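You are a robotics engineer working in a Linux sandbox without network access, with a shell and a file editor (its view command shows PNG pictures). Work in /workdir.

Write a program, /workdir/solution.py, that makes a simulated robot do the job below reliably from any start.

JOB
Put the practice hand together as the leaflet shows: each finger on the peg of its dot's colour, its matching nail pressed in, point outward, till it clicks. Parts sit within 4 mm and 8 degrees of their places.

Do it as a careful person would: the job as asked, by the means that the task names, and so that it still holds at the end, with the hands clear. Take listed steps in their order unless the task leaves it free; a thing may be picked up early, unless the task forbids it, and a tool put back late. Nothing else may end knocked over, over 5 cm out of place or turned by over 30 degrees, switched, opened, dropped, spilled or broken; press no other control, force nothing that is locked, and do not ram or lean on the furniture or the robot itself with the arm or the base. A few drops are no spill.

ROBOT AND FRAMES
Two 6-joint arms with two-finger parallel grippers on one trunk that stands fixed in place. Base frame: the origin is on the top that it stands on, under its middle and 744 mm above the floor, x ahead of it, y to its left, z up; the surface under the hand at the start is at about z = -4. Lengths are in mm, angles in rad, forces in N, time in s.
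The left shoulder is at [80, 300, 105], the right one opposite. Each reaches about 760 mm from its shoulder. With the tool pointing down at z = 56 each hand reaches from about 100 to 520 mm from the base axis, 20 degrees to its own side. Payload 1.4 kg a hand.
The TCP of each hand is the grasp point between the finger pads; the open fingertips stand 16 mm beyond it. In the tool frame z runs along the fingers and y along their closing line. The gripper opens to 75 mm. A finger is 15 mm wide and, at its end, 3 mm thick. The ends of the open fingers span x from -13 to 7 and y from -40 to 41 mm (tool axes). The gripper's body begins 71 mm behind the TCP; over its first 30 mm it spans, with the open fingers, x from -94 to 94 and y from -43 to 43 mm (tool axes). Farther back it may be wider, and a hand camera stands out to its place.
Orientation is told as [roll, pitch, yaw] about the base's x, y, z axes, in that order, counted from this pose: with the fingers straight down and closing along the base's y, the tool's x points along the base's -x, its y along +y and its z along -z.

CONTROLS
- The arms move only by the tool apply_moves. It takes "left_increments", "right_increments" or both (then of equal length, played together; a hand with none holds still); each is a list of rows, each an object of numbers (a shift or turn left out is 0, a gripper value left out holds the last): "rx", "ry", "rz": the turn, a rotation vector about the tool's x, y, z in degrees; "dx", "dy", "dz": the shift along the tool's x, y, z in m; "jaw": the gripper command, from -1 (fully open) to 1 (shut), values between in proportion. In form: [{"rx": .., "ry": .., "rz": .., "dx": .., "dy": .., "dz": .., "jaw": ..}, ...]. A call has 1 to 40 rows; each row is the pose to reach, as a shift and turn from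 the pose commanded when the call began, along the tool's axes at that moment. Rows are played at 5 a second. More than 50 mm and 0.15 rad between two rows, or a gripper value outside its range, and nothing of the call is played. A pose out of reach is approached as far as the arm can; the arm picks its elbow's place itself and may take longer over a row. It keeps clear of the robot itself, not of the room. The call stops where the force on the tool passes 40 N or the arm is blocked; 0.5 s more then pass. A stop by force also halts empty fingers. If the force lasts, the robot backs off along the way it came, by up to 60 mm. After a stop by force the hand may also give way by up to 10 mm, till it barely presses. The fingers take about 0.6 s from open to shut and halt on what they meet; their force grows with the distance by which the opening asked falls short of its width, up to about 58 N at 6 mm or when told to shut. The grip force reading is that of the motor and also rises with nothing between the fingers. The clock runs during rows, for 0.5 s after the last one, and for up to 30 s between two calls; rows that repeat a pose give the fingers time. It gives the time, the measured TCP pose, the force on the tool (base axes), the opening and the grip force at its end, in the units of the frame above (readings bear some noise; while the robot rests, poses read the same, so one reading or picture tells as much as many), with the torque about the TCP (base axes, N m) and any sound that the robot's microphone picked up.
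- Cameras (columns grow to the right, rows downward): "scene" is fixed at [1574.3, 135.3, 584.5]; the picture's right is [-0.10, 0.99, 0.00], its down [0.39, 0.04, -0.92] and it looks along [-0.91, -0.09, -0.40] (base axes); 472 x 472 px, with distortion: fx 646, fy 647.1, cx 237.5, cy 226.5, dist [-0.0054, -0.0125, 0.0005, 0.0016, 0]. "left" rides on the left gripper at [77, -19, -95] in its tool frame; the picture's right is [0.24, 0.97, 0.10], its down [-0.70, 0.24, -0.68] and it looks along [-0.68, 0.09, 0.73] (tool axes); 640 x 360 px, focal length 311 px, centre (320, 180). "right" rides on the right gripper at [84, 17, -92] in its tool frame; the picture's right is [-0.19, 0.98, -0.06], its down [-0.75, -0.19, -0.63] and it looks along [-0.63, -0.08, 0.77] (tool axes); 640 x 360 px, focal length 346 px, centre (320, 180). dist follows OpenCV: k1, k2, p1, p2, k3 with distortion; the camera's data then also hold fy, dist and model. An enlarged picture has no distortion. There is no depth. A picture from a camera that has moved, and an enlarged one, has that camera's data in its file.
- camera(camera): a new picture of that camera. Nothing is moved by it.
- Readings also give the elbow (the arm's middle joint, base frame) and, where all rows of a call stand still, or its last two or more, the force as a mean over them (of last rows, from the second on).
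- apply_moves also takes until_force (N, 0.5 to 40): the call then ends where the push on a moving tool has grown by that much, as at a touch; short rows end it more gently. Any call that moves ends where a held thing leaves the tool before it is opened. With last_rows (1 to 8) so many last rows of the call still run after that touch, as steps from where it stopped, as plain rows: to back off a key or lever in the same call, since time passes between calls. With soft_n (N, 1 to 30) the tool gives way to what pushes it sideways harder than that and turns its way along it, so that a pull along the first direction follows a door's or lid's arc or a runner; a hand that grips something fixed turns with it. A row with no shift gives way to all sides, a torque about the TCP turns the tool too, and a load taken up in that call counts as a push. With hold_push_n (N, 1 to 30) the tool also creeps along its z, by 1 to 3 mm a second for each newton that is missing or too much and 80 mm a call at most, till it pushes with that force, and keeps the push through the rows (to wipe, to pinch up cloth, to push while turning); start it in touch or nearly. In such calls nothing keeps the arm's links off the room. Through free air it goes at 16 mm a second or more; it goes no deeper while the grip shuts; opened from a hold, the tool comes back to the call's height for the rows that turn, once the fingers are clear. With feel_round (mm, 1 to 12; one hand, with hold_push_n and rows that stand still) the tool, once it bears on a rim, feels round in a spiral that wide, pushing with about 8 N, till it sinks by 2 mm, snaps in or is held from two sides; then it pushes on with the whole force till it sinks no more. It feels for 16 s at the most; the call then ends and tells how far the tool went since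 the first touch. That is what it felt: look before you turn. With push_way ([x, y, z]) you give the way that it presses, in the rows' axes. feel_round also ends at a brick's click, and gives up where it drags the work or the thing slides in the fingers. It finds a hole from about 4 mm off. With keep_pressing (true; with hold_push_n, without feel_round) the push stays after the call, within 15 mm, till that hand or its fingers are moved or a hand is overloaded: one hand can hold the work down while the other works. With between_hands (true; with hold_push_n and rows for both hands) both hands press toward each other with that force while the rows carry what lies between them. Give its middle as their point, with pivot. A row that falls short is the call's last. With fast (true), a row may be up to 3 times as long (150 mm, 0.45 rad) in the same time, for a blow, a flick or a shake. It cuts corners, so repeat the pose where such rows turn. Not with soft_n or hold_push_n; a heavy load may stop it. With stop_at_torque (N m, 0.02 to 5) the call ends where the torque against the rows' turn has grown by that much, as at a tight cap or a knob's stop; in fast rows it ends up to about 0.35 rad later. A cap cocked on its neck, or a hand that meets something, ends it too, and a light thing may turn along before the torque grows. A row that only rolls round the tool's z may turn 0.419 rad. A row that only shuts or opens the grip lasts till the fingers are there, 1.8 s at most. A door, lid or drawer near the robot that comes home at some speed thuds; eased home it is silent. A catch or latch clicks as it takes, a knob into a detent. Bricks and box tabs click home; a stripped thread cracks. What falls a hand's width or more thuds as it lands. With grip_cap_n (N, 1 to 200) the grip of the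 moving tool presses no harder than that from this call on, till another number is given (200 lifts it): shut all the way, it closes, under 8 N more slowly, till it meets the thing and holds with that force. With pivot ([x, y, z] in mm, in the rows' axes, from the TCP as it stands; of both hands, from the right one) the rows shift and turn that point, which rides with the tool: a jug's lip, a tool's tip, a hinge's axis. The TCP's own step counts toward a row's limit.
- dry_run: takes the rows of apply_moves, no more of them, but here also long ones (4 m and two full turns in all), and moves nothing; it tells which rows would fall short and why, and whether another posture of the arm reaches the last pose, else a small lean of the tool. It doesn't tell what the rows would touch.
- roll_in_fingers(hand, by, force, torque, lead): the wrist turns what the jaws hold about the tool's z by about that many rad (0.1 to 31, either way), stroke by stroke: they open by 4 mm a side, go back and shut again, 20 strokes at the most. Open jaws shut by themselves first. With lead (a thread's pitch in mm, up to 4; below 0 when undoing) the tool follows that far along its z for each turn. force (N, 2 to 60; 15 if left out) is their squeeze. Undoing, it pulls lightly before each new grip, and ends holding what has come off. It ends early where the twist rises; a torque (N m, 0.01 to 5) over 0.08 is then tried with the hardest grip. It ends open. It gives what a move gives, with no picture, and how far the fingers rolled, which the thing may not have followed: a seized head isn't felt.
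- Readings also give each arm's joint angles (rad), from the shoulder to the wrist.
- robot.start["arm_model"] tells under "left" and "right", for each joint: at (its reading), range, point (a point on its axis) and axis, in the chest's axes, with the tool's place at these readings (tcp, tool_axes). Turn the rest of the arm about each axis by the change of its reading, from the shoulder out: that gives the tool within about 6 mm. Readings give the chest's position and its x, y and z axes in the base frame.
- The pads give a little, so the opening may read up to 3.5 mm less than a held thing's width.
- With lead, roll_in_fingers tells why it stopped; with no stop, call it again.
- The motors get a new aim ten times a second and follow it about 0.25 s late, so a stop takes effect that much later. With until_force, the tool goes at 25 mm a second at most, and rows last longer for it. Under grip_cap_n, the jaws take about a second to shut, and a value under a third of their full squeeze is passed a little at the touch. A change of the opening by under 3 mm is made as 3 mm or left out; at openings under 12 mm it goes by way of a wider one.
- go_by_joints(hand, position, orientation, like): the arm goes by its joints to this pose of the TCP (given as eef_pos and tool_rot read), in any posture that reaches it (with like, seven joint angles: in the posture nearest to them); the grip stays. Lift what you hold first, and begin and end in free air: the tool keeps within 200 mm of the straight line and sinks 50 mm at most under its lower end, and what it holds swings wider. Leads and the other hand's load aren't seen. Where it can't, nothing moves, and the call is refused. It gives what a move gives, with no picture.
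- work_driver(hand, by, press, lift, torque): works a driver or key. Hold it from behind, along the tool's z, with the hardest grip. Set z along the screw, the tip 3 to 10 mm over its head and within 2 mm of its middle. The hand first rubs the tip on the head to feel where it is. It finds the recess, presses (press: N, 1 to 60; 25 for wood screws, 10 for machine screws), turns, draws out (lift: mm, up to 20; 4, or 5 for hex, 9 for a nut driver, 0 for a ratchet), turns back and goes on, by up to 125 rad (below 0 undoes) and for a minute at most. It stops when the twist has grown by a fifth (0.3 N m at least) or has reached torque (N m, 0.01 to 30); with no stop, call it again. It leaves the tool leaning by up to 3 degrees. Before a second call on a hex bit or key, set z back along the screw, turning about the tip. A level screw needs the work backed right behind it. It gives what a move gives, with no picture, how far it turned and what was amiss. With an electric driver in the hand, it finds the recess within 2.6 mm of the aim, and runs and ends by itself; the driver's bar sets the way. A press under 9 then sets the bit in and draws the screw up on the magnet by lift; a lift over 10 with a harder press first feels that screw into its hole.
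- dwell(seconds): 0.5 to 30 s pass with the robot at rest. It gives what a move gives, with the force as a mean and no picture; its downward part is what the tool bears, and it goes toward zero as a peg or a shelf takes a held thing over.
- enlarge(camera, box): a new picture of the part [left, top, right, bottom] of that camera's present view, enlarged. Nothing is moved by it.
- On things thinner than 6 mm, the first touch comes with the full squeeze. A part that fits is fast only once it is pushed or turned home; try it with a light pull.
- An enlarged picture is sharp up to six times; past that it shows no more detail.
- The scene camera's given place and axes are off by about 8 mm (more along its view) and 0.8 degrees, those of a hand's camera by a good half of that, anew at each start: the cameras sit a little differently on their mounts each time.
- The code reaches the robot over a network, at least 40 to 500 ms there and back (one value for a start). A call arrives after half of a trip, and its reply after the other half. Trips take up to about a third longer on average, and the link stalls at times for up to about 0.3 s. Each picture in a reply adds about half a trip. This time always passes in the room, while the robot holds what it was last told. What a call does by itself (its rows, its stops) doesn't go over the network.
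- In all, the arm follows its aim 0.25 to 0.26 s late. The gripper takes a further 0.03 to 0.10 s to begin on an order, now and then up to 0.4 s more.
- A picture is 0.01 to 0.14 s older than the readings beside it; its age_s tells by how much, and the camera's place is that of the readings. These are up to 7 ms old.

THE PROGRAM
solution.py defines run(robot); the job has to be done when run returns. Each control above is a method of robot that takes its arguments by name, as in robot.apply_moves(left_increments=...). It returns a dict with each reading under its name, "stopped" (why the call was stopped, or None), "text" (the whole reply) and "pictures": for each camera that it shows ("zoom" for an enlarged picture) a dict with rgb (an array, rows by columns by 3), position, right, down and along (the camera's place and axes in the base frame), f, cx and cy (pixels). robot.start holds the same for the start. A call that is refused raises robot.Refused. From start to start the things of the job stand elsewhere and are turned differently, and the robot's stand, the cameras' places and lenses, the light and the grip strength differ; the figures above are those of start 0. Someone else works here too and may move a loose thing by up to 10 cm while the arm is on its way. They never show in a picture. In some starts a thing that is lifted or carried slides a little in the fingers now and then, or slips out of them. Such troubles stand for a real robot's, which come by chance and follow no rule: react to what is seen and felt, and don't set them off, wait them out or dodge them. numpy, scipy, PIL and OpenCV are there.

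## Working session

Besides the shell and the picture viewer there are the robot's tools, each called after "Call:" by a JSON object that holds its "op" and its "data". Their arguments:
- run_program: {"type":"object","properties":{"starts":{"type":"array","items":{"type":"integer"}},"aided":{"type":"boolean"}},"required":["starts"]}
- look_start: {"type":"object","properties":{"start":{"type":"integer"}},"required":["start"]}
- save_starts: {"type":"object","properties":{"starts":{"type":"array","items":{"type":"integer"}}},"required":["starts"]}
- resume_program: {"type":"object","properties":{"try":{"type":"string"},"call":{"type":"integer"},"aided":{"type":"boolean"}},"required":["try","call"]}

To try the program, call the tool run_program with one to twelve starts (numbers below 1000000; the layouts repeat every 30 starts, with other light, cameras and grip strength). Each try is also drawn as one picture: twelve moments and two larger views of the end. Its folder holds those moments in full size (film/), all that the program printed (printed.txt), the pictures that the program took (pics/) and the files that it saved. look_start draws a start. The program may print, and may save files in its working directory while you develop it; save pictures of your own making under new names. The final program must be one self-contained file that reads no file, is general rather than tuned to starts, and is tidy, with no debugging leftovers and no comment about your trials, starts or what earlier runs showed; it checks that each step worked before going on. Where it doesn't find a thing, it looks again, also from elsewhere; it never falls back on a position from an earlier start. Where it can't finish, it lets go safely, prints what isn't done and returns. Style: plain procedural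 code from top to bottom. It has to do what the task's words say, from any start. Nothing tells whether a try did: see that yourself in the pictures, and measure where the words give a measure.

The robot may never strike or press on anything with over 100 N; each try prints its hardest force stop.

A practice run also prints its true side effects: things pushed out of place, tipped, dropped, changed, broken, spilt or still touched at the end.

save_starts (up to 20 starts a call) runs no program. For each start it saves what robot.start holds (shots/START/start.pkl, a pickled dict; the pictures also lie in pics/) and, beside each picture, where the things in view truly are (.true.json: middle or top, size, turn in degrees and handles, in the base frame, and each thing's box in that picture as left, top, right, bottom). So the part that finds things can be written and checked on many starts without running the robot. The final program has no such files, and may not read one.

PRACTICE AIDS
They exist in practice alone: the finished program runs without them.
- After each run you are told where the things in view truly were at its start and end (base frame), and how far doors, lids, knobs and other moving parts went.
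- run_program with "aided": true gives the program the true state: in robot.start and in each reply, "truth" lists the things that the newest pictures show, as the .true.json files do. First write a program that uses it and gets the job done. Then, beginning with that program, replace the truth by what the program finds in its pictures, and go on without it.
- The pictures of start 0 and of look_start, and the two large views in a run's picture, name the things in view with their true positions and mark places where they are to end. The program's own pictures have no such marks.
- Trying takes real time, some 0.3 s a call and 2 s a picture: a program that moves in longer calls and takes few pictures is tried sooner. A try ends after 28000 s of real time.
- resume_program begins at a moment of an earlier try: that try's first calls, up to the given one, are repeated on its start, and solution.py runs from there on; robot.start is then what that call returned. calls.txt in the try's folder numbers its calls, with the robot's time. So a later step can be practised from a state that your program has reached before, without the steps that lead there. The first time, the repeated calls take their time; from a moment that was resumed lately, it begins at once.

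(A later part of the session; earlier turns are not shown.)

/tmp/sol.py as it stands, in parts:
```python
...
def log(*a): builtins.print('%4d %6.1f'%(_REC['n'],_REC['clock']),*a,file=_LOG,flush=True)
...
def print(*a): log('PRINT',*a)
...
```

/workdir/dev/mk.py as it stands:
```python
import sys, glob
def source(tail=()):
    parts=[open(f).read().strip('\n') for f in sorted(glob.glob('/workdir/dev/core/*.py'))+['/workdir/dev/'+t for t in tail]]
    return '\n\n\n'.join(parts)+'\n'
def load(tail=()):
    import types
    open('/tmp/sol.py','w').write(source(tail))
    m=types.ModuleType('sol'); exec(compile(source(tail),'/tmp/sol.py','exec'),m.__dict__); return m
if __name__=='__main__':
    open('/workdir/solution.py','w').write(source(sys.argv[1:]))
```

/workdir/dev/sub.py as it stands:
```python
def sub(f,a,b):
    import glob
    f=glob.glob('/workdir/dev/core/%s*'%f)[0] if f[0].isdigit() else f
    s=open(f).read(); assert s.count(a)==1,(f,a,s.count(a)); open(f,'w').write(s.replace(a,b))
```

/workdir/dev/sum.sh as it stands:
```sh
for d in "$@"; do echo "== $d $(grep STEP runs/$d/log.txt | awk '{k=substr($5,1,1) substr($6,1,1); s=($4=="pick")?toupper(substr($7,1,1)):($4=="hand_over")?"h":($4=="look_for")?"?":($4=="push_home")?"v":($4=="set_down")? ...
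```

```bash
cd /workdir; cat /tmp/a.txt /tmp/b.txt | awk '{$1=$1};1' | sed 's/ \[\]//' | paste - - ; python3 dev/mk.py t_rec.py t_dev.py; cp -r dev/core dev/core_v5
```

```text
0 RL R RL RL RL Rv Rv RLv RLv RLv 702 18s	1 LL L L L LL Rv Rv Rv Rv Rv 561 10s
2 L L L LL LR Rv Rv Rv Rv Rv 555 9s	3 L RR LR RL R Rv RRv Rv Lv Rv 615 15s
4 L LL L LR LL Rv Rv Rv Rv Rv 594 18s	5 L R LR LR R Rv Rv Rv Rv Rv 558 12s
6 LL L L L LR Rv Rv Rv Rv Rv 553 13s	7 L L L L L Rv RRv RLv Rv RLv 587 17s
8 RR L L L R Rv Rv Rv Rv Rv 527 15s	9 R LL L L R Rv Rv Rv Rv Rv 528 14s
10 R R RL LR R RRv RRv RLv RRv RRv 701 18s	11 LL LL LL LL R Rv Rv Rv Rv Rv 611 14s
12 LR R R R LR Rv Rv Rv Rv Rv 553 11s	13 R L LR R LR Rv Rv Rv Rv Rv 555 10s
14 LL LL L L L Rv Rv Rv Rv Rv 559 10s	15 L LL L LR L Rv Rv Rv Rv Rv 555 10s
16 LR L L LR RR RRv RRv RLv RRv RRv 735 13s	17 L LL L L L Rv Rv Rv Rv Rv 529 9s
18 LL L R v L Rv Rv Rv Rv Rv 511 9s	19 L LL L LL LL RLv RLv RLv Rv Lv 673 15s
20 L L L L L Rv Rv Rv Rv Rv 502 11s	21 LR L LR L L Rv Rv Rv Rv Rv 560 13s
22 R LL L L LR Rv Rv Rv Rv Rv 560 12s	23 L L L RL LL Lv Rv Rv Lv Lv 531 33s ['no free way for the left hand']
24 L L R R LR Rv Rv Rv Rv Rv 526 12s	25 L R L L LR Rv Rv Rv Rv Rv 530 13s
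26 R L LL LL L Lv Rv Rv Lv Rv 554 13s	27 RR RR RR LR R Lv Rv Rv Rv Rv 608 17s
28 L L L LL L Lv Rv Rv Lv Lv 528 10s	29 L L L L LL Rv Rv Rv Rv Rv 529 10s
```

```bash
cd /workdir; grep -B6 -A4 "no free way" /tmp/smoke/23/log.txt | cut -c1-150
```

```text
 184    0.0   press 4 0.0 [-1.1  1.  -5. ] [-0.1  0.5  0. ] F None 13.0  rel [-0.3 -1.5 -5.1 -0.5  0.1 -0. ]
 185    0.0   press 11 0.0 [ -3.3   2.8 -13.7] [-0.2  1.5  0. ] F None 13.0  rel [ -0.8  -4.4 -14.   -1.5   0.2  -0. ]
 187    0.0   press 1 0.0 [-0.  0. -0.] [-0.  0.  0.] F None 13.0  rel [-0. -0. -0. -0.  0. -0.]
 192    0.0   measure l   cam [ 0. -0.  0.] [-0.  0.  0.  0.  0. -0.]
 192    0.0 SEATED purple finger [-0.  0.  0.  0.  0. -0.] 0
 192    0.0 STEP pick red finger left [  0.  -11.2   5. ] p24 r0 k0 t None
 193    0.0 PRINT no free way for the left hand
 193    0.0 STEP pick red finger left [  0.  -11.2   5. ] p24 r0 k0 t None
 198    0.0   measure l   cam [ 0. -0. -0.] [0. 0. 0. 0. 0. 0.]
 201    0.0   lower 18.0 +0 [ 0.  0. -0.] [-0.  0.  0.] lag [-0. -0.  0.  0.  0.  0.]
 203    0.0   measure l   cam [ 0. -0. -0.] [0. 0. 0. 0. 0. 0.]
```

```bash
cd /workdir/dev; python3 - <<'E'
from sub import sub
sub('50',"np.linspace(0.15, 0.7, 150)","np.linspace(0.15, 0.7, 400)")
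E
cd ..; python3 dev/mk.py t_rec.py t_dev.py; cp dev/core/* dev/core_v5/; df -h /workdir | tail -1
```

```text
/dev/vda        252G   12G   70G  15% /
```

Call:
{"op": "run_program", "data": {"starts": [120,150,123,117,143,132,136,130,139,118], "aided": true}}

```text
start 120: the program ran to its end; ended at 1367 s after 1214 calls; force stops 0; side effects: none; picture: runs/024_start120/film.png
truly, at the start (base frame, mm): practice hand board middle [409.0, 93.0, 21.0], turned 30.0 degrees; practice thumb middle [602.0, -81.0, 5.0], turned 118.0 degrees; practice index finger middle [396.0, -149.0, 5.0], turned 17.0 degrees; practice middle finger middle [763.0, -98.0, 5.0], turned 114.0 degrees; practice ring finger middle [588.0, -211.0, 5.0], turned -71.0 degrees; practice little finger middle [715.0, -202.0, 5.0], turned 18.0 degrees; red false nail middle [174.0, -19.0, 13.0], turned 173.0 degrees; teal false nail middle [182.0, 48.0, 13.0], turned 173.0 degrees; leaflet middle [444.0, -374.0, 123.0], turned 175.0 degrees; nail holder middle [151.0, -21.0, 4.0], turned 173.0 degrees
truly, at the end (base frame, mm): practice hand board middle [409.0, 93.0, 21.0], turned 30.0 degrees; practice thumb middle [446.0, 142.0, 17.0], turned 83.0 degrees; practice index finger middle [451.0, 80.0, 17.0], turned 49.0 degrees; practice middle finger middle [431.0, 54.0, 17.0], turned 32.0 degrees; practice ring finger middle [402.0, 45.0, 17.0], turned 22.0 degrees; practice little finger middle [370.0, 48.0, 17.0], turned 7.0 degrees; red false nail middle [474.0, 138.0, 18.0], turned 82.0 degrees; yellow false nail middle [478.0, 56.0, 18.0], turned 49.0 degrees; teal false nail middle [453.0, 19.0, 18.0], turned 29.0 degrees; blue false nail middle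 [416.0, 9.0, 18.0], turned 21.0 degrees; purple false nail middle [374.0, 19.0, 18.0], turned 4.0 degrees; leaflet middle [444.0, -374.0, 123.0], turned 175.0 degrees
10 done 1214 calls 1758 s

start 150: the program ran to its end; ended at 1727 s after 1246 calls; force stops 0; side effects: none; picture: runs/024_start150/film.png
truly, at the start (base frame, mm): practice hand board middle [409.0, 93.0, 21.0], turned 30.0 degrees; practice thumb middle [602.0, -81.0, 5.0], turned 118.0 degrees; practice index finger middle [396.0, -149.0, 5.0], turned 17.0 degrees; practice middle finger middle [763.0, -98.0, 5.0], turned 114.0 degrees; practice ring finger middle [588.0, -211.0, 5.0], turned -71.0 degrees; practice little finger middle [715.0, -202.0, 5.0], turned 18.0 degrees; red false nail middle [174.0, -19.0, 13.0], turned 173.0 degrees; yellow false nail middle [165.0, -87.0, 13.0], turned 173.0 degrees; teal false nail middle [182.0, 48.0, 13.0], turned 173.0 degrees; blue false nail middle [126.0, -48.0, 13.0], turned 173.0 degrees; purple false nail middle [134.0, 20.0, 13.0], turned 173.0 degrees; leaflet middle [444.0, -374.0, 123.0], turned 175.0 degrees; nail holder middle [151.0, -21.0, 4.0], turned 173.0 degrees
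truly, at the end (base frame, mm): practice hand board middle [408.0, 94.0, 21.0], turned 30.0 degrees; practice thumb middle [445.0, 142.0, 17.0], turned 82.0 degrees; practice index finger middle [450.0, 81.0, 17.0], turned 50.0 degrees; practice middle finger middle [431.0, 55.0, 17.0], turned 34.0 degrees; practice ring finger middle [402.0, 46.0, 17.0], turned 22.0 degrees; practice little finger middle [370.0, 49.0, 17.0], turned 5.0 degrees; red false nail middle [473.0, 139.0, 18.0], turned 82.0 degrees; yellow false nail middle [478.0, 58.0, 18.0], turned 51.0 degrees; teal false nail middle [453.0, 20.0, 18.0], turned 30.0 degrees; blue false nail middle [416.0, 10.0, 18.0], turned 22.0 degrees; purple false nail middle [372.0, 20.0, 18.0], turned 3.0 degrees; leaflet middle [444.0, -374.0, 123.0], turned 175.0 degrees
10 done 1246 calls 2244 s

start 123: the program ran to its end; ended at 1105 s after 828 calls; force stops 0; side effects: none; picture: runs/024_start123/film.png
truly, at the start (base frame, mm): practice hand board middle [375.0, -111.0, 22.0], turned -13.0 degrees; practice thumb middle [552.0, -222.0, 7.0], turned 123.0 degrees; practice index finger middle [518.0, 117.0, 7.0], turned 27.0 degrees; practice middle finger middle [510.0, 3.0, 7.0], turned 73.0 degrees; practice ring finger middle [587.0, -119.0, 7.0], turned 57.0 degrees; practice little finger middle [677.0, -226.0, 7.0], turned -176.0 degrees; red false nail middle [183.0, -77.0, 14.0], turned -168.0 degrees; yellow false nail middle [197.0, -144.0, 14.0], turned -168.0 degrees; teal false nail middle [169.0, -9.0, 14.0], turned -168.0 degrees; blue false nail middle [146.0, -120.0, 14.0], turned -168.0 degrees; purple false nail middle [132.0, -52.0, 14.0], turned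 -168.0 degrees; leaflet middle [424.0, -371.0, 121.0], turned 173.0 degrees; nail holder middle [162.0, -86.0, 6.0], turned -168.0 degrees
truly, at the end (base frame, mm): practice hand board middle [376.0, -111.0, 22.0], turned -13.0 degrees; practice thumb middle [437.0, -101.0, 18.0], turned 41.0 degrees; practice index finger middle [398.0, -149.0, 18.0], turned 7.0 degrees; practice middle finger middle [367.0, -154.0, 18.0], turned -8.0 degrees; practice ring finger middle [339.0, -142.0, 18.0], turned -21.0 degrees; practice little finger middle [316.0, -117.0, 18.0], turned -38.0 degrees; red false nail middle [455.0, -122.0, 20.0], turned 39.0 degrees; yellow false nail middle [402.0, -186.0, 20.0], turned 6.0 degrees; teal false nail middle [361.0, -196.0, 20.0], turned -7.0 degrees; blue false nail middle [325.0, -178.0, 20.0], turned -21.0 degrees; purple false nail middle [298.0, -140.0, 20.0], turned -36.0 degrees; leaflet middle [424.0, -371.0, 121.0], turned 173.0 degrees
10 done 828 calls 1323 s

start 117: the program ran to its end; ended at 1018 s after 879 calls; force stops 0; side effects: none; picture: runs/024_start117/film.png
truly, at the start (base frame, mm): practice hand board middle [384.0, -129.0, 19.0], turned 180.0 degrees; practice thumb middle [402.0, 69.0, 3.0], turned -4.0 degrees; practice index finger middle [602.0, -96.0, 3.0], turned 152.0 degrees; practice middle finger middle [684.0, -50.0, 3.0], turned 52.0 degrees; practice ring finger middle [649.0, -197.0, 3.0], turned -100.0 degrees; practice little finger middle [536.0, 180.0, 3.0], turned 28.0 degrees; red false nail middle [227.0, 28.0, 11.0], turned 171.0 degrees; yellow false nail middle [216.0, -41.0, 11.0], turned 171.0 degrees; teal false nail middle [238.0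, 97.0, 11.0], turned 171.0 degrees; blue false nail middle [177.0, 1.0, 11.0], turned 171.0 degrees; purple false nail middle [188.0, 70.0, 11.0], turned 171.0 degrees; leaflet middle [362.0, -384.0, 123.0], turned 174.0 degrees; nail holder middle [204.0, 27.0, 2.0], turned 171.0 degrees
truly, at the end (base frame, mm): practice hand board middle [383.0, -129.0, 19.0], turned 180.0 degrees; practice thumb middle [325.0, -153.0, 15.0], turned -126.0 degrees; practice index finger middle [353.0, -95.0, 15.0], turned -162.0 degrees; practice middle finger middle [383.0, -84.0, 15.0], turned -175.0 degrees; practice ring finger middle [415.0, -91.0, 15.0], turned 170.0 degrees; practice little finger middle [442.0, -110.0, 15.0], turned 154.0 degrees; red false nail middle [302.0, -136.0, 17.0], turned -128.0 degrees; yellow false nail middle [342.0, -60.0, 17.0], turned -161.0 degrees; teal false nail middle [379.0, -41.0, 17.0], turned -174.0 degrees; blue false nail middle [422.0, -52.0, 17.0], turned 170.0 degrees; purple false nail middle [455.0, -83.0, 17.0], turned 154.0 degrees; leaflet middle [362.0, -384.0, 123.0], turned 174.0 degrees
10 done 879 calls 1304 s

start 143: the program ran to its end; ended at 903 s after 815 calls; force stops 0; side effects: none; picture: runs/024_start143/film.png
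truly, at the start (base frame, mm): practice hand board middle [264.0, 108.0, 16.0], turned -95.0 degrees; practice thumb middle [3.0, 111.0, 0.0], turned -177.0 degrees; practice index finger middle [190.0, 360.0, 0.0], turned -170.0 degrees; practice middle finger middle [258.0, 278.0, 0.0], turned -21.0 degrees; practice ring finger middle [196.0, 500.0, 0.0], turned 68.0 degrees; practice little finger middle [87.0, 59.0, 0.0], turned -2.0 degrees; red false nail middle [320.0, -87.0, 8.0], turned -74.0 degrees; yellow false nail middle [387.0, -68.0, 8.0], turned -74.0 degrees; teal false nail middle [253.0, -105.0, 8.0], turned -74.0 degrees; blue false nail middle [366.0, -121.0, 8.0], turned -74.0 degrees; purple false nail middle [299.0, -140.0, 8.0], turned -74.0 degrees; nail holder middle [330.0, -107.0, -1.0], turned -74.0 degrees; leaflet middle [556.0, 91.0, 113.0], turned -88.0 degrees
truly, at the end (base frame, mm): practice hand board middle [264.0, 108.0, 16.0], turned -95.0 degrees; practice thumb middle [283.0, 49.0, 12.0], turned -44.0 degrees; practice index finger middle [229.0, 80.0, 12.0], turned -76.0 degrees; practice middle finger middle [219.0, 111.0, 12.0], turned -91.0 degrees; practice ring finger middle [228.0, 141.0, 12.0], turned -102.0 degrees; practice little finger middle [250.0, 167.0, 12.0], turned -122.0 degrees; red false nail middle [263.0, 28.0, 13.0], turned -44.0 degrees; yellow false nail middle [193.0, 71.0, 13.0], turned -76.0 degrees; teal false nail middle [176.0, 111.0, 13.0], turned -88.0 degrees; blue false nail middle [189.0, 149.0, 13.0], turned -103.0 degrees; purple false nail middle [224.0, 184.0, 13.0], turned -121.0 degrees; nail holder middle [330.0, -107.0, -1.0], turned -74.0 degrees
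10 done 815 calls 1165 s

start 132: the program ran to its end; ended at 1106 s after 800 calls; force stops 0; side effects: none; picture: runs/024_start132/film.png
truly, at the start (base frame, mm): practice hand board middle [254.0, -229.0, 25.0], turned -176.0 degrees; practice thumb middle [293.0, -66.0, 9.0], turned 92.0 degrees; practice index finger middle [237.0, 105.0, 9.0], turned 52.0 degrees; practice middle finger middle [459.0, 43.0, 9.0], turned 80.0 degrees; practice ring finger middle [413.0, -149.0, 9.0], turned -179.0 degrees; practice little finger middle [308.0, 4.0, 9.0], turned -113.0 degrees; red false nail middle [241.0, -453.0, 17.0], turned -94.0 degrees; yellow false nail middle [313.0, -458.0, 17.0], turned -94.0 degrees; teal false nail middle [169.0, -448.0, 17.0], turned -94.0 degrees; blue false nail middle [274.0, -502.0, 17.0], turned -94.0 degrees; purple false nail middle [202.0, -497.0, 17.0], turned -94.0 degrees; nail holder middle [244.0, -477.0, 8.0], turned -94.0 degrees
truly, at the end (base frame, mm): practice hand board middle [254.0, -229.0, 25.0], turned -176.0 degrees; practice thumb middle [195.0, -258.0, 21.0], turned -124.0 degrees; practice index finger middle [220.0, -198.0, 21.0], turned -157.0 degrees; practice middle finger middle [251.0, -182.0, 21.0], turned -174.0 degrees; practice ring finger middle [282.0, -187.0, 21.0], turned 175.0 degrees; practice little finger middle [312.0, -205.0, 21.0], turned 159.0 degrees; red false nail middle [171.0, -241.0, 25.0], turned -124.0 degrees; yellow false nail middle [204.0, -162.0, 23.0], turned -156.0 degrees; teal false nail middle [246.0, -139.0, 24.0], turned -174.0 degrees; blue false nail middle [286.0, -146.0, 23.0], turned 176.0 degrees; purple false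 nail middle [323.0, -176.0, 23.0], turned 159.0 degrees; leaflet middle [578.0, -234.0, 139.0], turned -91.0 degrees; nail holder middle [242.0, -477.0, 8.0], turned -96.0 degrees
10 done 800 calls 1408 s

start 136: the program ran to its end; ended at 1511 s after 1121 calls; force stops 0; side effects: none; picture: runs/024_start136/film.png
truly, at the start (base frame, mm): practice hand board middle [248.0, -138.0, 16.0], turned 100.0 degrees; practice thumb middle [468.0, -120.0, 1.0], turned -97.0 degrees; practice index finger middle [334.0, 140.0, 1.0], turned 65.0 degrees; practice middle finger middle [423.0, 44.0, 1.0], turned -67.0 degrees; practice ring finger middle [194.0, 87.0, 1.0], turned -44.0 degrees; practice little finger middle [414.0, 209.0, 1.0], turned 92.0 degrees; red false nail middle [318.0, -333.0, 8.0], turned -101.0 degrees; yellow false nail middle [387.0, -346.0, 8.0], turned -101.0 degrees; teal false nail middle [249.0, -320.0, 8.0], turned -101.0 degrees; blue false nail middle [344.0, -384.0, 8.0], turned -101.0 degrees; nail holder middle [318.0, -356.0, 0.0], turned -101.0 degrees; leaflet middle [638.0, -188.0, 126.0], turned -85.0 degrees
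truly, at the end (base frame, mm): practice hand board middle [248.0, -138.0, 16.0], turned 100.0 degrees; practice thumb middle [214.0, -85.0, 12.0], turned 152.0 degrees; practice index finger middle [275.0, -102.0, 12.0], turned 120.0 degrees; practice middle finger middle [292.0, -130.0, 12.0], turned 104.0 degrees; practice ring finger middle [291.0, -161.0, 12.0], turned 91.0 degrees; practice little finger middle [277.0, -191.0, 12.0], turned 75.0 degrees; red false nail middle [228.0, -60.0, 14.0], turned 150.0 degrees; yellow false nail middle [307.0, -84.0, 14.0], turned 120.0 degrees; teal false nail middle [334.0, -120.0, 14.0], turned 104.0 degrees; blue false nail middle [330.0, -160.0, 14.0], turned 91.0 degrees; purple false nail middle [306.0, -199.0, 14.0], turned 75.0 degrees; nail holder middle [315.0, -356.0, 0.0], turned -101.0 degrees
10 done 1121 calls 1726 s

start 130: the program ran to its end; ended at 1568 s after 1305 calls; force stops 0; side effects: none; picture: runs/024_start130/film.png
truly, at the start (base frame, mm): practice hand board middle [409.0, -70.0, 22.0], turned 138.0 degrees; practice thumb middle [117.0, 38.0, 6.0], turned 17.0 degrees; practice index finger middle [251.0, -229.0, 6.0], turned -106.0 degrees; practice middle finger middle [290.0, 78.0, 6.0], turned 171.0 degrees; practice ring finger middle [230.0, 179.0, 6.0], turned -176.0 degrees; practice little finger middle [352.0, 122.0, 6.0], turned 43.0 degrees; red false nail middle [560.0, -232.0, 14.0], turned -71.0 degrees; yellow false nail middle [630.0, -209.0, 14.0], turned -71.0 degrees; teal false nail middle [490.0, -256.0, 14.0], turned -71.0 degrees; blue false nail middle [610.0, -266.0, 14.0], turned -71.0 degrees; purple false nail middle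 [540.0, -290.0, 14.0], turned -71.0 degrees; nail holder middle [572.0, -254.0, 5.0], turned -71.0 degrees; leaflet middle [587.0, 97.0, 120.0], turned -44.0 degrees
truly, at the end (base frame, mm): practice hand board middle [411.0, -71.0, 22.0], turned 138.0 degrees; practice thumb middle [349.0, -49.0, 18.0], turned -172.0 degrees; practice index finger middle [409.0, -24.0, 18.0], turned 158.0 degrees; practice middle finger middle [442.0, -35.0, 18.0], turned 143.0 degrees; practice ring finger middle [462.0, -63.0, 18.0], turned 128.0 degrees; practice little finger middle [470.0, -97.0, 18.0], turned 110.0 degrees; red false nail middle [346.0, -20.0, 20.0], turned -173.0 degrees; yellow false nail middle [424.0, 13.0, 20.0], turned 157.0 degrees; teal false nail middle [469.0, 2.0, 21.0], turned 144.0 degrees; blue false nail middle [495.0, -37.0, 20.0], turned 127.0 degrees; purple false nail middle [500.0, -86.0, 21.0], turned 111.0 degrees; nail holder middle [571.0, -252.0, 5.0], turned -71.0 degrees
10 done 1305 calls 2046 s

start 139: the program ran to its end; ended at 1227 s after 840 calls; force stops 0; side effects: none; picture: runs/024_start139/film.png
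truly, at the start (base frame, mm): practice hand board middle [344.0, 45.0, 23.0], turned 90.0 degrees; practice thumb middle [129.0, 199.0, 7.0], turned -65.0 degrees; practice index finger middle [404.0, 236.0, 7.0], turned 20.0 degrees; practice middle finger middle [337.0, 235.0, 7.0], turned 3.0 degrees; practice ring finger middle [276.0, 211.0, 7.0], turned -170.0 degrees; practice little finger middle [454.0, 376.0, 7.0], turned -129.0 degrees; red false nail middle [256.0, -158.0, 15.0], turned -107.0 degrees; yellow false nail middle [325.0, -179.0, 15.0], turned -107.0 degrees; teal false nail middle [187.0, -138.0, 15.0], turned -107.0 degrees; blue false nail middle [277.0, -213.0, 15.0], turned -107.0 degrees; purple false nail middle [208.0, -193.0, 15.0], turned -107.0 degrees; nail holder middle [253.0, -182.0, 6.0], turned -107.0 degrees; leaflet middle [581.0, 6.0, 124.0], turned -95.0 degrees
truly, at the end (base frame, mm): practice hand board middle [344.0, 45.0, 23.0], turned 90.0 degrees; practice thumb middle [319.0, 104.0, 19.0], turned 142.0 degrees; practice index finger middle [378.0, 76.0, 19.0], turned 109.0 degrees; practice middle finger middle [390.0, 45.0, 19.0], turned 94.0 degrees; practice ring finger middle [383.0, 14.0, 19.0], turned 82.0 degrees; practice little finger middle [364.0, -14.0, 19.0], turned 65.0 degrees; red false nail middle [337.0, 127.0, 21.0], turned 142.0 degrees; yellow false nail middle [414.0, 88.0, 21.0], turned 109.0 degrees; teal false nail middle [434.0, 49.0, 21.0], turned 95.0 degrees; blue false nail middle [423.0, 8.0, 21.0], turned 83.0 degrees; purple false nail middle [393.0, -27.0, 21.0], turned 65.0 degrees; nail holder middle [252.0, -182.0, 6.0], turned -107.0 degrees
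10 done 840 calls 1449 s

start 118: the program ran to its end; ended at 840 s after 664 calls; force stops 0; side effects: none; picture: runs/024_start118/film.png
truly, at the start (base frame, mm): practice hand board middle [257.0, 69.0, 19.0], turned 141.0 degrees; practice thumb middle [573.0, 268.0, 3.0], turned 176.0 degrees; practice index finger middle [491.0, 124.0, 3.0], turned -63.0 degrees; practice middle finger middle [392.0, 342.0, 3.0], turned -86.0 degrees; practice ring finger middle [416.0, 184.0, 3.0], turned 125.0 degrees; practice little finger middle [136.0, 203.0, 3.0], turned -141.0 degrees; red false nail middle [177.0, -104.0, 11.0], turned -137.0 degrees; yellow false nail middle [226.0, -157.0, 11.0], turned -137.0 degrees; teal false nail middle [127.0, -50.0, 11.0], turned -137.0 degrees; blue false nail middle [167.0, -163.0, 11.0], turned -137.0 degrees; purple false nail middle [117.0, -109.0, 11.0], turned -137.0 degrees; leaflet middle [492.0, -115.0, 116.0], turned -131.0 degrees; nail holder middle [162.0, -123.0, 2.0], turned -137.0 degrees
truly, at the end (base frame, mm): practice hand board middle [257.0, 69.0, 19.0], turned 141.0 degrees; practice thumb middle [194.0, 88.0, 15.0], turned -167.0 degrees; practice index finger middle [254.0, 115.0, 15.0], turned 160.0 degrees; practice middle finger middle [287.0, 105.0, 15.0], turned 145.0 degrees; practice ring finger middle [308.0, 79.0, 15.0], turned 131.0 degrees; practice little finger middle [316.0, 47.0, 15.0], turned 116.0 degrees; red false nail middle [188.0, 116.0, 19.0], turned -167.0 degrees; yellow false nail middle [267.0, 152.0, 17.0], turned 159.0 degrees; teal false nail middle [312.0, 142.0, 17.0], turned 146.0 degrees; blue false nail middle [338.0, 106.0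, 17.0], turned 132.0 degrees; purple false nail middle [345.0, 60.0, 17.0], turned 117.0 degrees; leaflet middle [492.0, -115.0, 116.0], turned -131.0 degrees
10 done 664 calls 1053 s
```

```bash
cd /workdir; N=14 W=110 bash dev/sum.sh $(ls runs | grep ^024_) | grep -v "NOT"; for s in 132 118; do grep -A40 "STEP insert red nail" runs/024_start$s/log.txt | cut -c1-170 | grep -v "lower"; done
```

```text
== 024_start117  tf:R_Ri bf:R_Ri yf:R_Ri pf:L_Ri rf:Ri? tn:Liv bn:Rivvvv yn:Riv pn:Rivv rn:Riv :I
 588 634.6 PRINT the blue nail is not home yet
 610 673.9 PRINT the blue nail is not home yet
 632 713.3 PRINT the blue nail is not home yet
 771 876.0 PRINT the purple nail is not home yet
== 024_start118  tf:Li bf:Li yf:Li pf:L_Li rf:L_Li? tn:Liv bn:Liv yn:Riv pn:Liv rn:Liv :I
== 024_start120  tf:Rhh_?R_Li?Li bf:Ri yf:R_Li pf:R?R?R__Lii?????????????? rf:R_Li tn:Riiv? bn:Riv yn:R_Livv pn:R_Liv rn:R_Liv :I
 171 166.6 PRINT the teal finger has slid in the jaws
 175 174.7 PRINT the teal finger has slid in the jaws
 186 187.1 PRINT the teal finger is not where it was
 243 252.0 TEXT ['stopped in row 6 (left hand): the held thing left the tool; the commanded pose is now the me
 243 252.0 PRINT the left arm stopped: stopped in row 6 (left hand): the held thing left the tool; the command
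 423 455.1 PRINT the jaws have missed the purple finger
 440 476.4 PRINT the purple finger is not where it was
 477 518.5 PRINT the right arm stopped: out of reach
 478 519.6 PRINT the right arm stopped: out of reach
 523 571.0 PRINT the purple finger has not gone into its seat
 545 592.9 PRINT no hand can take the red finger
== 024_start123  tf:L_Ri bf:R_Ri yf:L_Ri pf:R??R_Li rf:Ri? tn:Riv bn:R_Riv yn:Riv pn:Livvv rn:Riv :I
 315 393.0 PRINT the jaws have missed the purple finger
 711 911.0 PRINT the purple nail is not home yet
 733 956.2 PRINT the purple nail is not home yet
== 024_start130  tf:Ri bf:Ri yf:R_Li pf:L_Ri rf:Ri? tn:R_Riv bn:R_Riv?v???????????R?v yn:R_Liv pn:R_Riv?Rv?v rn:R_Ri?R??L??R?L_Riv :I
 567 614.8 PRINT the blue nail is not where it was
 586 643.9 PRINT the blue finger is not where it was
== 024_start132  tf:Ri bf:Ri yf:Ri pf:Ri rf:L_Ri? tn:Riv bn:Riv yn:Riv pn:Ri?v??v?v?v rn:Riv?vv :I
 540 708.5 PRINT the purple nail is not where it was
 573 763.1 PRINT the purple nail is not where it was
 585 772.5 PRINT no hand can take the purple nail
 615 828.6 PRINT the purple nail is not where it was
== 024_start136  tf:L_Ri bf:L_Ri yf:Li pf:L_Ri rf:R_Ri? tn:R_Riv bn:R_Riv yn:R_L_Liv pn:R_?Rh_?R_?Rhh_Riv rn:R_Riv :I
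 753 990.0 PRINT the purple nail is not where it was
 817 1088.3 PRINT the purple nail is not where it was
 858 1145.3 PRINT the purple nail is not where it was
== 024_start139  tf:Li bf:L_Li yf:Li pf:L_Li rf:L_Li? tn:Riv bn:R_Livvv yn:R_Liv pn:Riv rn:Liv :I
 568 793.2 PRINT the blue nail is not home yet
 590 829.7 PRINT the blue nail is not home yet
== 024_start143  tf:Li bf:Li yf:L?LL_Li pf:R_Li rf:LLi? tn:Liv bn:Rivvv?vvv yn:Riv pn:Liv rn:Riv :I
 220 195.6 PRINT the yellow finger is not where it was
 235 211.5 PRINT the left arm stopped: out of reach
 371 357.6 PRINT no free way for the left hand
 537 566.9 PRINT something is in the way of the right hand
 549 580.7 PRINT the right arm stopped: out of reach
 557 594.7 PRINT the blue nail is not where it was
 589 634.1 PRINT the blue nail is not home yet
 608 658.7 PRINT the blue nail is not home yet
== 024_start150  tf:R?R_Li bf:Ri yf:R_Lii pf:R?R?R_Li rf:R_Li? tn:Rivv bn:Riv yn:R_Livvvvvvvvvvvvvv pn:R_Livv rn:R_Livv :I
 122 133.4 PRINT the teal finger is not where it was
 305 352.1 PRINT the yellow finger has not gone into its seat
 333 390.0 PRINT the purple finger is not where it was
 359 420.5 PRINT the jaws have missed the purple finger
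 694  943.5 STEP insert red nail right [-0.1 -3.2  5.4] p-8 r-1 k0 t
 697  947.9   measure r ren:100  cam [-0.  0. -0.] [-0.  -0.1  0.2  0.  -0.5  0.3]
 699  947.9   measure r ren:98 tef:88 yef:91 puf:93 ref:95 blf:90 bob:98 ten:88 bln:95 yen:100 pun:75  cam [0.  0.  0.1] [-0.  -0.1  0.2 -0.1 -0.1  0.1]
 703  953.2   measure r ren:98 tef:84 yef:90 puf:94 ref:100 blf:86 bob:97 ten:83 bln:69 yen:100 pun:57  cam [ 0.1 -0.2  0.1] [-0.  -0.1  0.1 -0.1  0.   0. ]
 707  961.1   press 0 4.3 [-0.5  0.1  4.3] [-0.3  0.2  0.1] F [0.1, -1.3, 5.1] 16.0  rel [ 0.2 -0.5  4.3 -0.2  0.3 -0.2]
 708  962.5   press 4 3.7 [-0.2 -0.5  3.7] [-0.3  0.   0. ] F [0.3, 0.7, 7.7] 16.0  rel [ 0.5  0.1  3.7 -0.   0.3 -0.1]
 709  964.0   press 11 2.0 [-0.5 -0.5  2. ] [-0.4 -0.2  0.1] F [-0.6, -0.2, 14.6] 16.0  rel [ 0.7 -0.1  2.   0.2  0.4 -0.1]
 710  966.0   press 1 2.8 [-0.5  0.6  2.8] [-0.5  0.  -0. ] F [0.5, -1.2, 6.9] 16.0  rel [-0.2 -0.7  2.8 -0.   0.5 -0.1]
 715  970.9   measure r ren:96 tef:85 yef:87 puf:92 ref:100 blf:84 bob:98 ten:81 bln:95 yen:96 pun:80  cam [-0.  -0.1  0.1] [ 0.5  0.2  1.6  0.6 -0.  -0.2]
 715  970.9 stands red nail [ 0.5  0.2  1.6  0.6 -0.  -0.2] 4
 715  970.9 STEP push_home red nail right [0.49 0.15 1.56 0.01 0.   0.  ]
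 719  975.4   measure r ren:99 tef:78 yef:91 puf:94 ref:100 blf:93 bob:98 ten:92 bln:100 yen:100 pun:75  cam [ 0.  -0.1  0.1] [ 0.1 -0.2  0.5 -0.1 -0.2 -0.3]
 725  984.6   press 0 3.3 [ 1.7 -0.3  3.3] [-0.2 -0.1 -0.2] F [1.7, -0.6, 4.6] 2.7  rel 
 726  986.2   press 4 2.4 [ 2.6 -0.8  2.4] [-0.4 -0.4  0. ] F [1.3, -0.4, 8.8] 2.7  rel 
 727  987.9   press 11 0.9 [ 2.9 -0.9  0.9] [-0.2 -0.7 -0.2] F [0.2, -0.3, 14.2] 2.7  rel 
 728  989.3   press 18 -0.1 [ 3.1 -1.1 -0.1] [-0.3 -0.9 -0.1] F [-0.1, -1.5, 20.0] 2.7  rel 
 729  990.7   press 24 -0.6 [ 3.3 -1.5 -0.6] [-0.3 -1.  -0. ] F [-0.5, -0.8, 25.4] 2.7  rel 
 730  991.9   press 29 -0.7 [ 3.5 -1.3 -0.7] [-0.4 -1.3 -0.1] F [-1.2, -0.8, 31.1] 2.7  rel 
 731  996.8   press 1 1.9 [1.5 0.2 1.9] [-0.4 -0.1  0.1] F [1.7, -2.4, 6.9] 2.7  rel 
 735 1000.2   measure r ren:59 tef:78 yef:89 puf:94 ref:98 blf:90 bob:98 ten:100 bln:95 yen:100 pun:95 NOT red nail cam [-0.  0.  0.] [0. 0. 0. 0. 0. 0.]
 735 1000.2 PRINT the red nail is not where it was
 735 1000.2 STEP look_for red nail 0
 738 1006.8   measure r rir:70  cam [ 0.  0. -0.] 
 747 1006.8   measure r bob:98  cam [-0.2 -0.1  0.1] [-0.4  0.7  0.   0.  -0.  -0.1]
 747 1006.8   measure r hoh:16 NOT holder cam [ 0. -0.  0.] [ 0.  0.  0.  0.  0. -0.]
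 747 1006.8   measure r lel:64  cam [-0. -0. -0.] [ 0. -0. -0.  0.  0. -0.]
 747 1006.8   measure r tef:81  cam [ 0.  -0.1 -0. ] [-0.   0.1 -0.  -0.   0.3 -0. ]
 747 1006.8   measure r blf:88  cam [ 0. -0. -0.] [-0.   0.1  0.   0.   0.3 -0. ]
 747 1006.8   measure r yef:98  cam [-0.1  0.   0. ] [-0.1  0.  -0.1  0.   0.1  0. ]
 747 1006.8   measure r puf:97  cam [ 0. -0. -0.] [-0.1  0.1  0.1 -0.   0.9  0.1]
 747 1006.8   measure r ref:100  cam [-0.1 -0.   0. ] [-0.   0.1 -0.1 -0.   0.   0. ]
 747 1006.8   measure r ten:100  cam [-0. -0.  0.] [-0.  -0.  -0.   0.1  0.1 -0.1]
 747 1006.8   measure r bln:93  cam [0. 0. 0.] [0.  0.  0.  0.  0.3 0.1]
 747 1006.8   measure r yen:95  cam [0. 0. 0.] [ 0.  -0.   0.   0.2  0.1  0.1]
 747 1006.8   measure r pun:77  cam [-0.  0.  0.] [-0.   0.   0.1  0.2  0.2  0.3]
 747 1006.8   find r red nail True ren:15 ('red finger', array([ 174., -245.,   23.,   -5.,    8., -124.]))
 747 1006.8 STEP push_home red nail right [0.07 0.11 3.05 0.14 0.   0.01]
 753 1031.9   measure r ren:89 tef:98 yef:98 puf:100 ref:99 blf:98 bob:99 ten:94 bln:94 yen:83  cam [ 0.  -0.   0.1] [-0.  -0.2 -0.2 -3.6  0.5 -0.5]
 606  748.5 STEP insert red nail left [-0.1 -3.2  6.1] p0 r1 k0 t
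 609  752.5   measure l ren:95  cam [-0.  0. -0.] [ 0.  -0.2  0.1 -0.1  0.2 -0.3]
 611  752.5   measure l ren:97 bob:98 yef:93 puf:88 ref:97 tef:89 blf:89 ten:78 bln:89 yen:86 pun:84  cam [-0.1 -0.1 -0.1] [ 0.  -0.1  0.1 -0.1  0.2 -0.1]
 615  757.3   measure l ren:97 bob:99 yef:81 puf:95 ref:100 tef:80 blf:86 ten:75 bln:85 yen:92 pun:80  cam [0.  0.1 0.1] [-0.  -0.1  0.1 -0.1  0.2 -0.1]
 620  764.2   press 0 4.8 [-1.  -0.7  4.8] [-0.  -0.1  0.1] F [-0.3, 0.8, 4.6] 16.2  rel [ 1.1  0.5  4.8  0.1  0.  -0.1]
 621  765.5   press 4 3.9 [-0.9 -0.8  3.9] [-0.  -0.2  0.1] F [0.1, -0.8, 8.5] 16.2  rel [ 1.   0.6  3.9  0.2  0.  -0.1]
 622  766.9   press 11 2.6 [-0.9 -0.5  2.6] [-0.  -0.2  0. ] F [-0.1, 0.1, 12.7] 16.2  rel [ 0.9  0.3  2.6  0.2  0.  -0. ]
 623  768.7   press 1 3.3 [-0.4 -0.3  3.3] [ 0.  -0.1  0.1] F [-0.1, -0.9, 6.2] 16.2  rel [ 0.4  0.2  3.3  0.1 -0.  -0.1]
 628  773.4   measure l ren:98 bob:99 yef:92 puf:93 ref:99 tef:65 blf:83 ten:95 bln:100 yen:95 pun:88  cam [ 0.1 -0.2  0.1] [-0.4  0.6  2.4  0.7 -0.   0.5]
 628  773.4 stands red nail [-0.4  0.6  2.4  0.7 -0.   0.5] 4
 628  773.4 STEP push_home red nail right [0.39 0.65 2.46 0.01 0.   0.01]
 634  788.0   measure r ren:95 bob:100 yef:94 ref:98 tef:100 blf:100 ten:100 bln:88 yen:84  cam [-0.4  0.   0. ] [ 0.  -0.3  0.4 -0.2 -0.  -0. ]
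 639  795.8   press 0 4.2 [-0.   0.6  4.2] [ 0.1 -0.1 -0.1] F [0.1, 2.9, 3.7] 2.6  rel 
 640  797.6   press 4 3.7 [-0.4  0.4  3.7] [ 0.5 -0.5 -0.1] F [-0.6, -2.0, 5.8] 2.6  rel 
 641  799.4   press 11 2.6 [-0.8  0.   2.6] [ 0.5 -0.4 -0.1] F [-0.6, 1.3, 13.7] 2.6  rel 
 642  800.9 TEXT ['heard: snap'] None
 642  800.9   press 18 -0.4 [-1.  -0.3 -0.4] [ 0.3 -0.2 -0.2] F [-0.7, 1.8, 19.9] 2.6 snap rel 
 643  805.1   press 1 1.6 [-0.1  0.2  1.6] [ 0.5 -0.2 -0.1] F [0.6, 2.4, 5.0] 2.6  rel 
 647  808.8   measure r ren:72 bob:100 yef:95 ref:99 tef:100 blf:100 ten:94 bln:78 yen:94  cam [ 0.3 -0.3  0.2] [ 0.   0.1  1.5 -2.1 -0.  -0. ]
 647  808.8 SEATED red nail [ 0.   0.1  1.5 -2.1 -0.  -0. ] 5
 647  808.8 STEP inspect
 653  826.7   measure l lel:87  cam [ 0.  0. -0.] 
 662  826.7   measure l bob:90  cam [-0.  -0.3  0.8] [-0.5  0.2 -0.   0.  -0.  -0.1]
 662  826.7   measure l tef:89  cam [-0. -0.  0.] [-0.1  0.2  0.3  0.1  0.1  0.2]
 662  826.7   measure l blf:98  cam [-0. -0.  0.] [-0.2  0.2  0.1  0.1  0.8  0.1]
 662  826.7   measure l yef:97  cam [-0.  0.  0.] [-0.2  0.1  0.2  0.1  0.4  0.2]
 662  826.7   measure l puf:99  cam [-0. -0.  0.] [-0.2  0.1  0.2  0.1  1.2  0.1]
 662  826.7   measure l ref:100  cam [ 0.1  0.  -0. ] [-0.1 -0.2 -0.4  0.5 -0.3  0.1]
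 662  826.7   measure l ten:100  cam [ 0. -0.  0.] [-0.1 -0.   0.   0.1  0.2  0. ]
 662  826.7   measure l bln:100  cam [ 0. -0.  0.] [-0.  -0.   0.   0.1  0.4  0.1]
 662  826.7   measure l yen:100  cam [-0. -0. -0.] [ 0.   0.  -0.   0.   0.  -0.1]
 662  826.7   measure l pun:91  cam [ 0. -0.  0.] [-0.2 -0.   0.2  0.   0.6  0. ]
 662  826.7   measure l ren:98  cam [-0.  0. -0.] [ 0.1  0.1  0.2 -0.2 -0.2  0.4]
 664  840.2 PRINT The practice hand is together.
 664  840.2 END 1053 s
```

```bash
cd /workdir; cat > /tmp/y.py <<'E'
import glob,re,sys,numpy as np
for f in sorted(sum((glob.glob(f'/workdir/runs/{b}*/log.txt') for b in sys.argv[1:]),[])):
    L=open(f).read().split('\n'); out=None; g=''
    for l in L:
        w=l.split()
        if 'STEP' in l:
            if out: print(out)
            out='%s %s %s%s z%.1f|'%(f.split('/')[3][9:],w[0],w[4][:2],w[6][0].upper(),float(re.findall(r'\[([^\]]+)\]',l)[0].split()[2])) if 'push_home' in l else None
        elif out and ' press ' in l and w[3] not in('0','4','1'):
            v=np.array(re.findall(r'\[([-\d. ]+)\]',l)[0].split(),float); out+=' %s:%s(%.1f)%s'%(w[3],w[4],np.hypot(*v[:2]),'*'*('snap' in l))
        elif out and ('SEATED' in l or 'stands' in l): v=np.array(re.findall(r'\[([-\d. ]+)\]',l)[0].split(),float); out+=' > z%.1f p%d'%(v[2],v[3])
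        elif out and 'PRINT' in l and 'not home' not in l: out+=' '+l[-18:]
E
python3 /tmp/y.py 024
```

```text
117 505 teR z1.2| 11:-0.7(1.3) 18:-2.1(2.1)* > z0.3 p0
117 568 blR z1.1| 11:-0.1(0.9) 18:-1.1(1.6) 24:-3.4(3.8) 29:-8.2(5.2) > z1.3 p0
117 588 blL z1.2| 11:-0.2(1.1) 18:-1.9(2.5) 24:-5.3(4.9) 29:-10.7(6.4) > z1.2 p0
117 610 blL z1.1| 11:-2.3(1.8) 18:-4.1(3.3) 24:-7.3(5.4) 29:-12.9(6.7) > z0.8 p0
117 632 blR z0.8| 11:-0.7(0.8) 18:-2.2(1.9) 24:-3.1(1.2)* > z0.3 p0
117 691 yeR z1.1| 11:-0.8(2.2) 18:-1.8(2.8) 24:-4.8(5.4)* > z0.4 p0
117 751 puR z1.1| 11:-0.4(1.4) 18:-1.6(1.9) 24:-3.8(4.0) 29:-8.7(5.8) > z1.1 p0
117 771 puL z1.0| 11:-2.0(1.6) 18:-4.4(3.5) 24:-7.8(5.5) 29:-13.7(7.2)* > z0.4 p0
117 835 reR z0.9| 11:-0.3(0.5) 18:-0.9(1.2) 24:-3.1(1.8)* > z0.3 p0
118 390 teL z1.4| 11:0.4(1.1) 18:-2.5(1.6)* > z0.5 p0
118 453 blL z2.4| 11:0.7(0.4) 18:-3.1(0.9)* > z0.4 p0
118 510 yeL z2.5| 11:1.7(1.1) 18:-2.1(1.8)* > z0.3 p0
118 568 puL z1.9| 11:0.1(0.4) 18:-3.7(1.2)* > z0.3 p0
118 628 reR z2.5| 11:2.6(0.8) 18:-0.4(1.0)* > z1.5 p-2
120 830 teR z0.7| 11:-2.6(1.8) 18:-5.2(3.9) 24:-7.3(4.9)* > z0.2 p0
120 903 blR z1.4| 11:-2.1(0.4) 18:-3.3(0.3) 24:-5.2(1.0)* > z0.2 p0
120 990 yeL z1.3| 11:-1.0(0.9) 18:-2.4(1.6) 24:-3.7(2.7) 29:-7.3(5.3) > z1.1 p0
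120 1010 yeR z1.1| 11:-3.1(2.6) 18:-5.9(4.8) 24:-9.6(6.7)* > z0.5 p0
120 1095 puR z1.1| 11:-1.8(1.7) 18:-3.9(1.2)* > z0.3 p0
120 1182 reL z0.8| 11:-0.4(0.9) 18:-1.9(1.1) 24:-4.8(3.3)* > z0.1 p0
123 497 teR z1.1| 11:-1.2(0.7) 18:-2.0(1.3) 24:-3.7(1.2)* > z0.4 p0
123 581 blR z1.2| 11:-1.2(1.3) 18:-1.9(1.9) 24:-2.8(1.9)* > z0.3 p0
123 637 yeR z0.9| 11:-2.7(1.7)* > z0.5 p0
123 691 puR z1.3| 11:-0.3(1.0) 18:-0.8(1.8) 24:-5.4(4.9) 29:-5.9(6.1) > z1.3 p0
123 711 puL z1.2| 11:-2.4(1.4) 18:-4.2(3.1) 24:-7.1(4.5) 29:-12.6(5.7) > z1.0 p0
123 733 puL z0.9| 11:-2.2(1.0) 18:-4.1(1.6) 24:-6.0(3.6) 29:-8.6(4.8)* > z0.5 p0
123 795 reR z1.2| 11:-1.8(2.1) 18:-3.9(2.3)* > z0.3 p0
130 454 teL z2.3| 11:-0.8(3.2) 18:-4.1(4.1)* > z0.8 p0
130 547 blR z3.2| 11:-0.3(2.2) 18:-2.4(2.8) 24:-4.1(4.6) 29:-6.9(6.2) s not where it was
130 579 blL z6.3| s not where it was
130 743 blL z5.2| 11:0.2(2.5) 18:-2.9(4.9) 24:-6.2(7.1) 29:-12.3(7.2)* > z1.0 p0
130 838 yeL z2.0| 11:0.4(0.6) 18:-2.7(1.6)* > z0.7 p1
130 926 puR z2.5| 11:-0.6(3.1) 18:-2.0(3.9) 24:-4.3(5.7) 29:-7.6(7.0) s not where it was
130 963 puR z4.2| 11:0.5(1.7) 18:-1.4(3.6) 24:-4.2(5.9) 29:-10.1(7.1) s not where it was
130 995 puL z6.1| 11:-2.2(1.6) 18:-5.5(3.2) 24:-9.8(5.2)* > z0.8 p0
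130 1269 reL z1.5| 11:-0.4(1.0) 18:-3.8(0.6)* > z0.3 p0
132 373 teR z1.7| 11:1.3(2.7) 18:-1.5(4.6)* > z0.1 p0
132 428 blR z1.4| 11:0.6(0.7) 18:-2.8(1.1)* > z0.6 p0
132 484 yeR z1.4| 11:1.2(0.7) 18:-1.5(1.2)* > z0.5 p0
132 553 puR z6.7| 11:-0.3(5.1) 18:-1.1(5.7) 24:-2.7(6.7) 29:-6.1(8.6) s not where it was
132 596 puR z2.9| 11:-1.0(3.5) 18:-2.2(4.3) 24:-3.3(4.5) 29:-4.1(4.9) s not where it was
132 627 puR z6.4| 11:0.1(2.8) 18:-1.6(2.8)* s not where it was
132 656 puR z2.9| 11:-1.4(3.9) 18:-2.4(4.5) 24:-3.6(5.0) 29:-4.3(5.6) > z0.4 p0
132 715 reR z1.6| 11:0.9(3.0) 18:-0.1(3.3) 24:-0.6(3.6) 29:-0.7(3.7) s not where it was
132 747 reR z3.0| 11:1.0(2.7) 18:-0.1(2.3) 24:-0.5(1.9) 29:-2.1(1.1) > z1.5 p-1
132 768 reR z1.5| 11:0.4(1.7) 18:-0.4(2.0)* > z0.1 p0
136 497 teL z0.9| 11:-1.9(2.5) 18:-4.1(3.5) 24:-5.5(4.8) 29:-8.2(6.3)* > z0.5 p0
136 587 blR z0.9| 11:-1.4(2.3) 18:-2.1(2.6) 24:-2.7(2.8) 29:-3.7(3.0)* > z0.4 p0
136 703 yeR z1.1| 11:-0.8(0.5) 18:-2.8(0.2)* > z0.4 p0
136 993 puR z1.1| 11:-1.2(2.6) 18:-2.0(2.5) 24:-3.2(2.9)* > z0.6 p0
136 1077 reL z0.9| 11:-1.1(1.1) 18:-3.2(1.4)* > z0.4 p0
139 451 teL z0.8| 11:-1.7(0.6) 18:-3.2(0.2) 24:-4.5(0.2)* > z0.3 p0
139 547 blL z1.2| 11:-0.7(0.6) 18:-2.5(1.8) 24:-4.0(3.4) 29:-9.3(6.1) > z1.1 p0
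139 568 blL z1.1| 11:-1.6(1.4) 18:-2.8(1.8) 24:-4.1(1.9) 29:-6.4(3.8) > z1.1 p0
139 590 blR z1.1| 11:-2.3(2.7) 18:-4.4(3.3) 24:-7.2(5.2)* > z0.8 p0
139 687 yeL z1.4| 11:-1.7(1.6) 18:-2.7(1.3) 24:-4.4(1.7)* > z0.5 p0
139 745 puR z0.8| 11:-2.3(0.3) 18:-3.8(0.8) 24:-5.6(0.5)* > z0.5 p0
139 808 reL z1.3| 11:-1.0(0.4) 18:-1.8(0.2) 24:-3.5(0.9)* > z0.6 p0
143 466 teR z1.3| 11:-1.5(1.5) 18:-2.6(2.3) 24:-5.9(4.3)* > z0.3 p0
143 524 blR z1.5|  of the right hand
143 538 blR z1.5| pped: out of reach
143 551 blL z1.6| s not where it was
143 570 blL z0.3| 11:-0.1(2.7) 18:-0.8(3.4) 24:-1.3(3.5) 29:-1.6(3.9) > z1.0 p0
143 589 blL z1.0| 11:0.3(1.6) 18:-1.6(2.6) 24:-3.3(4.7) 29:-4.2(6.1) > z1.2 p0
143 608 blR z1.2| 11:-1.9(1.8) 18:-4.1(2.6)* > z0.2 p0
143 667 yeL z1.1| 11:-0.4(1.2) 18:-1.4(2.4) 24:-3.7(3.1)* > z0.4 p0
143 726 puL z0.9| 11:-0.0(0.1) 18:-0.5(0.2) 24:-1.8(0.5)* > z0.4 p0
143 781 reL z0.8| 11:-0.5(1.3) 18:-1.6(1.5) 24:-4.0(2.7)* > z0.3 p0
150 561 teL z0.5| 11:-1.0(1.0) 18:-2.3(2.1) 24:-4.3(3.5) 29:-7.8(5.7) > z0.8 p0
150 584 teR z0.8| 11:-2.6(2.2) 18:-5.3(3.5)* > z0.2 p0
150 639 blR z1.5| 11:-2.3(1.2) 18:-3.7(1.2) 24:-5.2(2.5) 29:-8.0(2.8)* > z0.5 p0
150 730 yeR z1.2| 11:-2.7(2.9) 18:-5.2(4.3) 24:-7.7(5.3) 29:-10.5(6.9) > z0.5 p0
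150 755 yeL z0.5| 11:-1.0(1.2) 18:-2.5(1.8) 24:-4.7(3.8) 29:-7.0(5.4) > z1.1 p0
150 776 yeR z1.0|  right arm's reach
150 777 yeL z1.0| 11:-0.4(0.1) 18:-2.7(2.1) 24:-5.8(4.6) 29:-11.0(5.9) > z1.1 p0
150 797 yeR z1.1| 11:-3.3(2.5) 18:-5.8(4.6) 24:-9.1(6.0) 29:-10.9(6.3) > z0.7 p0
150 820 yeL z0.7| 11:-1.0(1.2) 18:-2.8(1.7) 24:-4.6(1.9) 29:-6.2(2.8) > z0.9 p0
150 841 yeR z0.9| 11:-3.2(3.4) 18:-5.8(4.6) 24:-9.1(6.3) 29:-10.9(6.7) > z0.5 p0
150 864 yeL z0.5| 11:-0.7(1.0) 18:-2.2(1.9) 24:-4.1(3.5) 29:-6.6(5.1) > z0.8 p0
150 885 yeR z0.8| 11:-3.1(2.5) 18:-6.1(3.8) 24:-9.3(5.3) 29:-11.3(5.9) > z0.5 p0
150 907 yeR z0.4| 11:-3.2(1.9) 18:-5.8(3.0) 24:-9.4(5.4) 29:-12.2(6.3) > z1.0 p0
150 932 yeL z1.0| 11:-1.1(0.6) 18:-2.6(1.5) 24:-5.5(3.5) 29:-10.1(5.7) > z0.9 p0
150 953 yeR z0.8| 11:-2.6(1.4) 18:-5.5(2.5) 24:-9.0(4.1) 29:-14.5(5.9) > z0.5 p0
150 975 yeL z0.5| 11:-0.9(1.6) 18:-2.9(3.7) 24:-6.2(6.6) 29:-11.1(8.0) > z0.8 p0
150 997 yeR z0.8| 11:-2.6(2.4) 18:-5.4(3.5) 24:-9.2(4.7) 29:-11.1(6.3)* > z0.1 p0
150 1087 puR z0.8| 11:-1.7(1.7) 18:-3.4(2.0) 24:-4.7(1.9) 29:-7.0(3.8) > z1.0 p0
150 1108 puL z1.0| 11:-1.6(1.1) 18:-2.6(1.5) 24:-4.1(1.4)* > z0.6 p0
150 1194 reL z1.4| 11:-0.6(2.0) 18:-1.9(2.4) 24:-4.4(4.6) 29:-9.2(6.1) > z0.9 p0
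150 1214 reL z0.8| 11:-1.0(0.6) 18:-2.7(0.4)* > z0.2 p0
```

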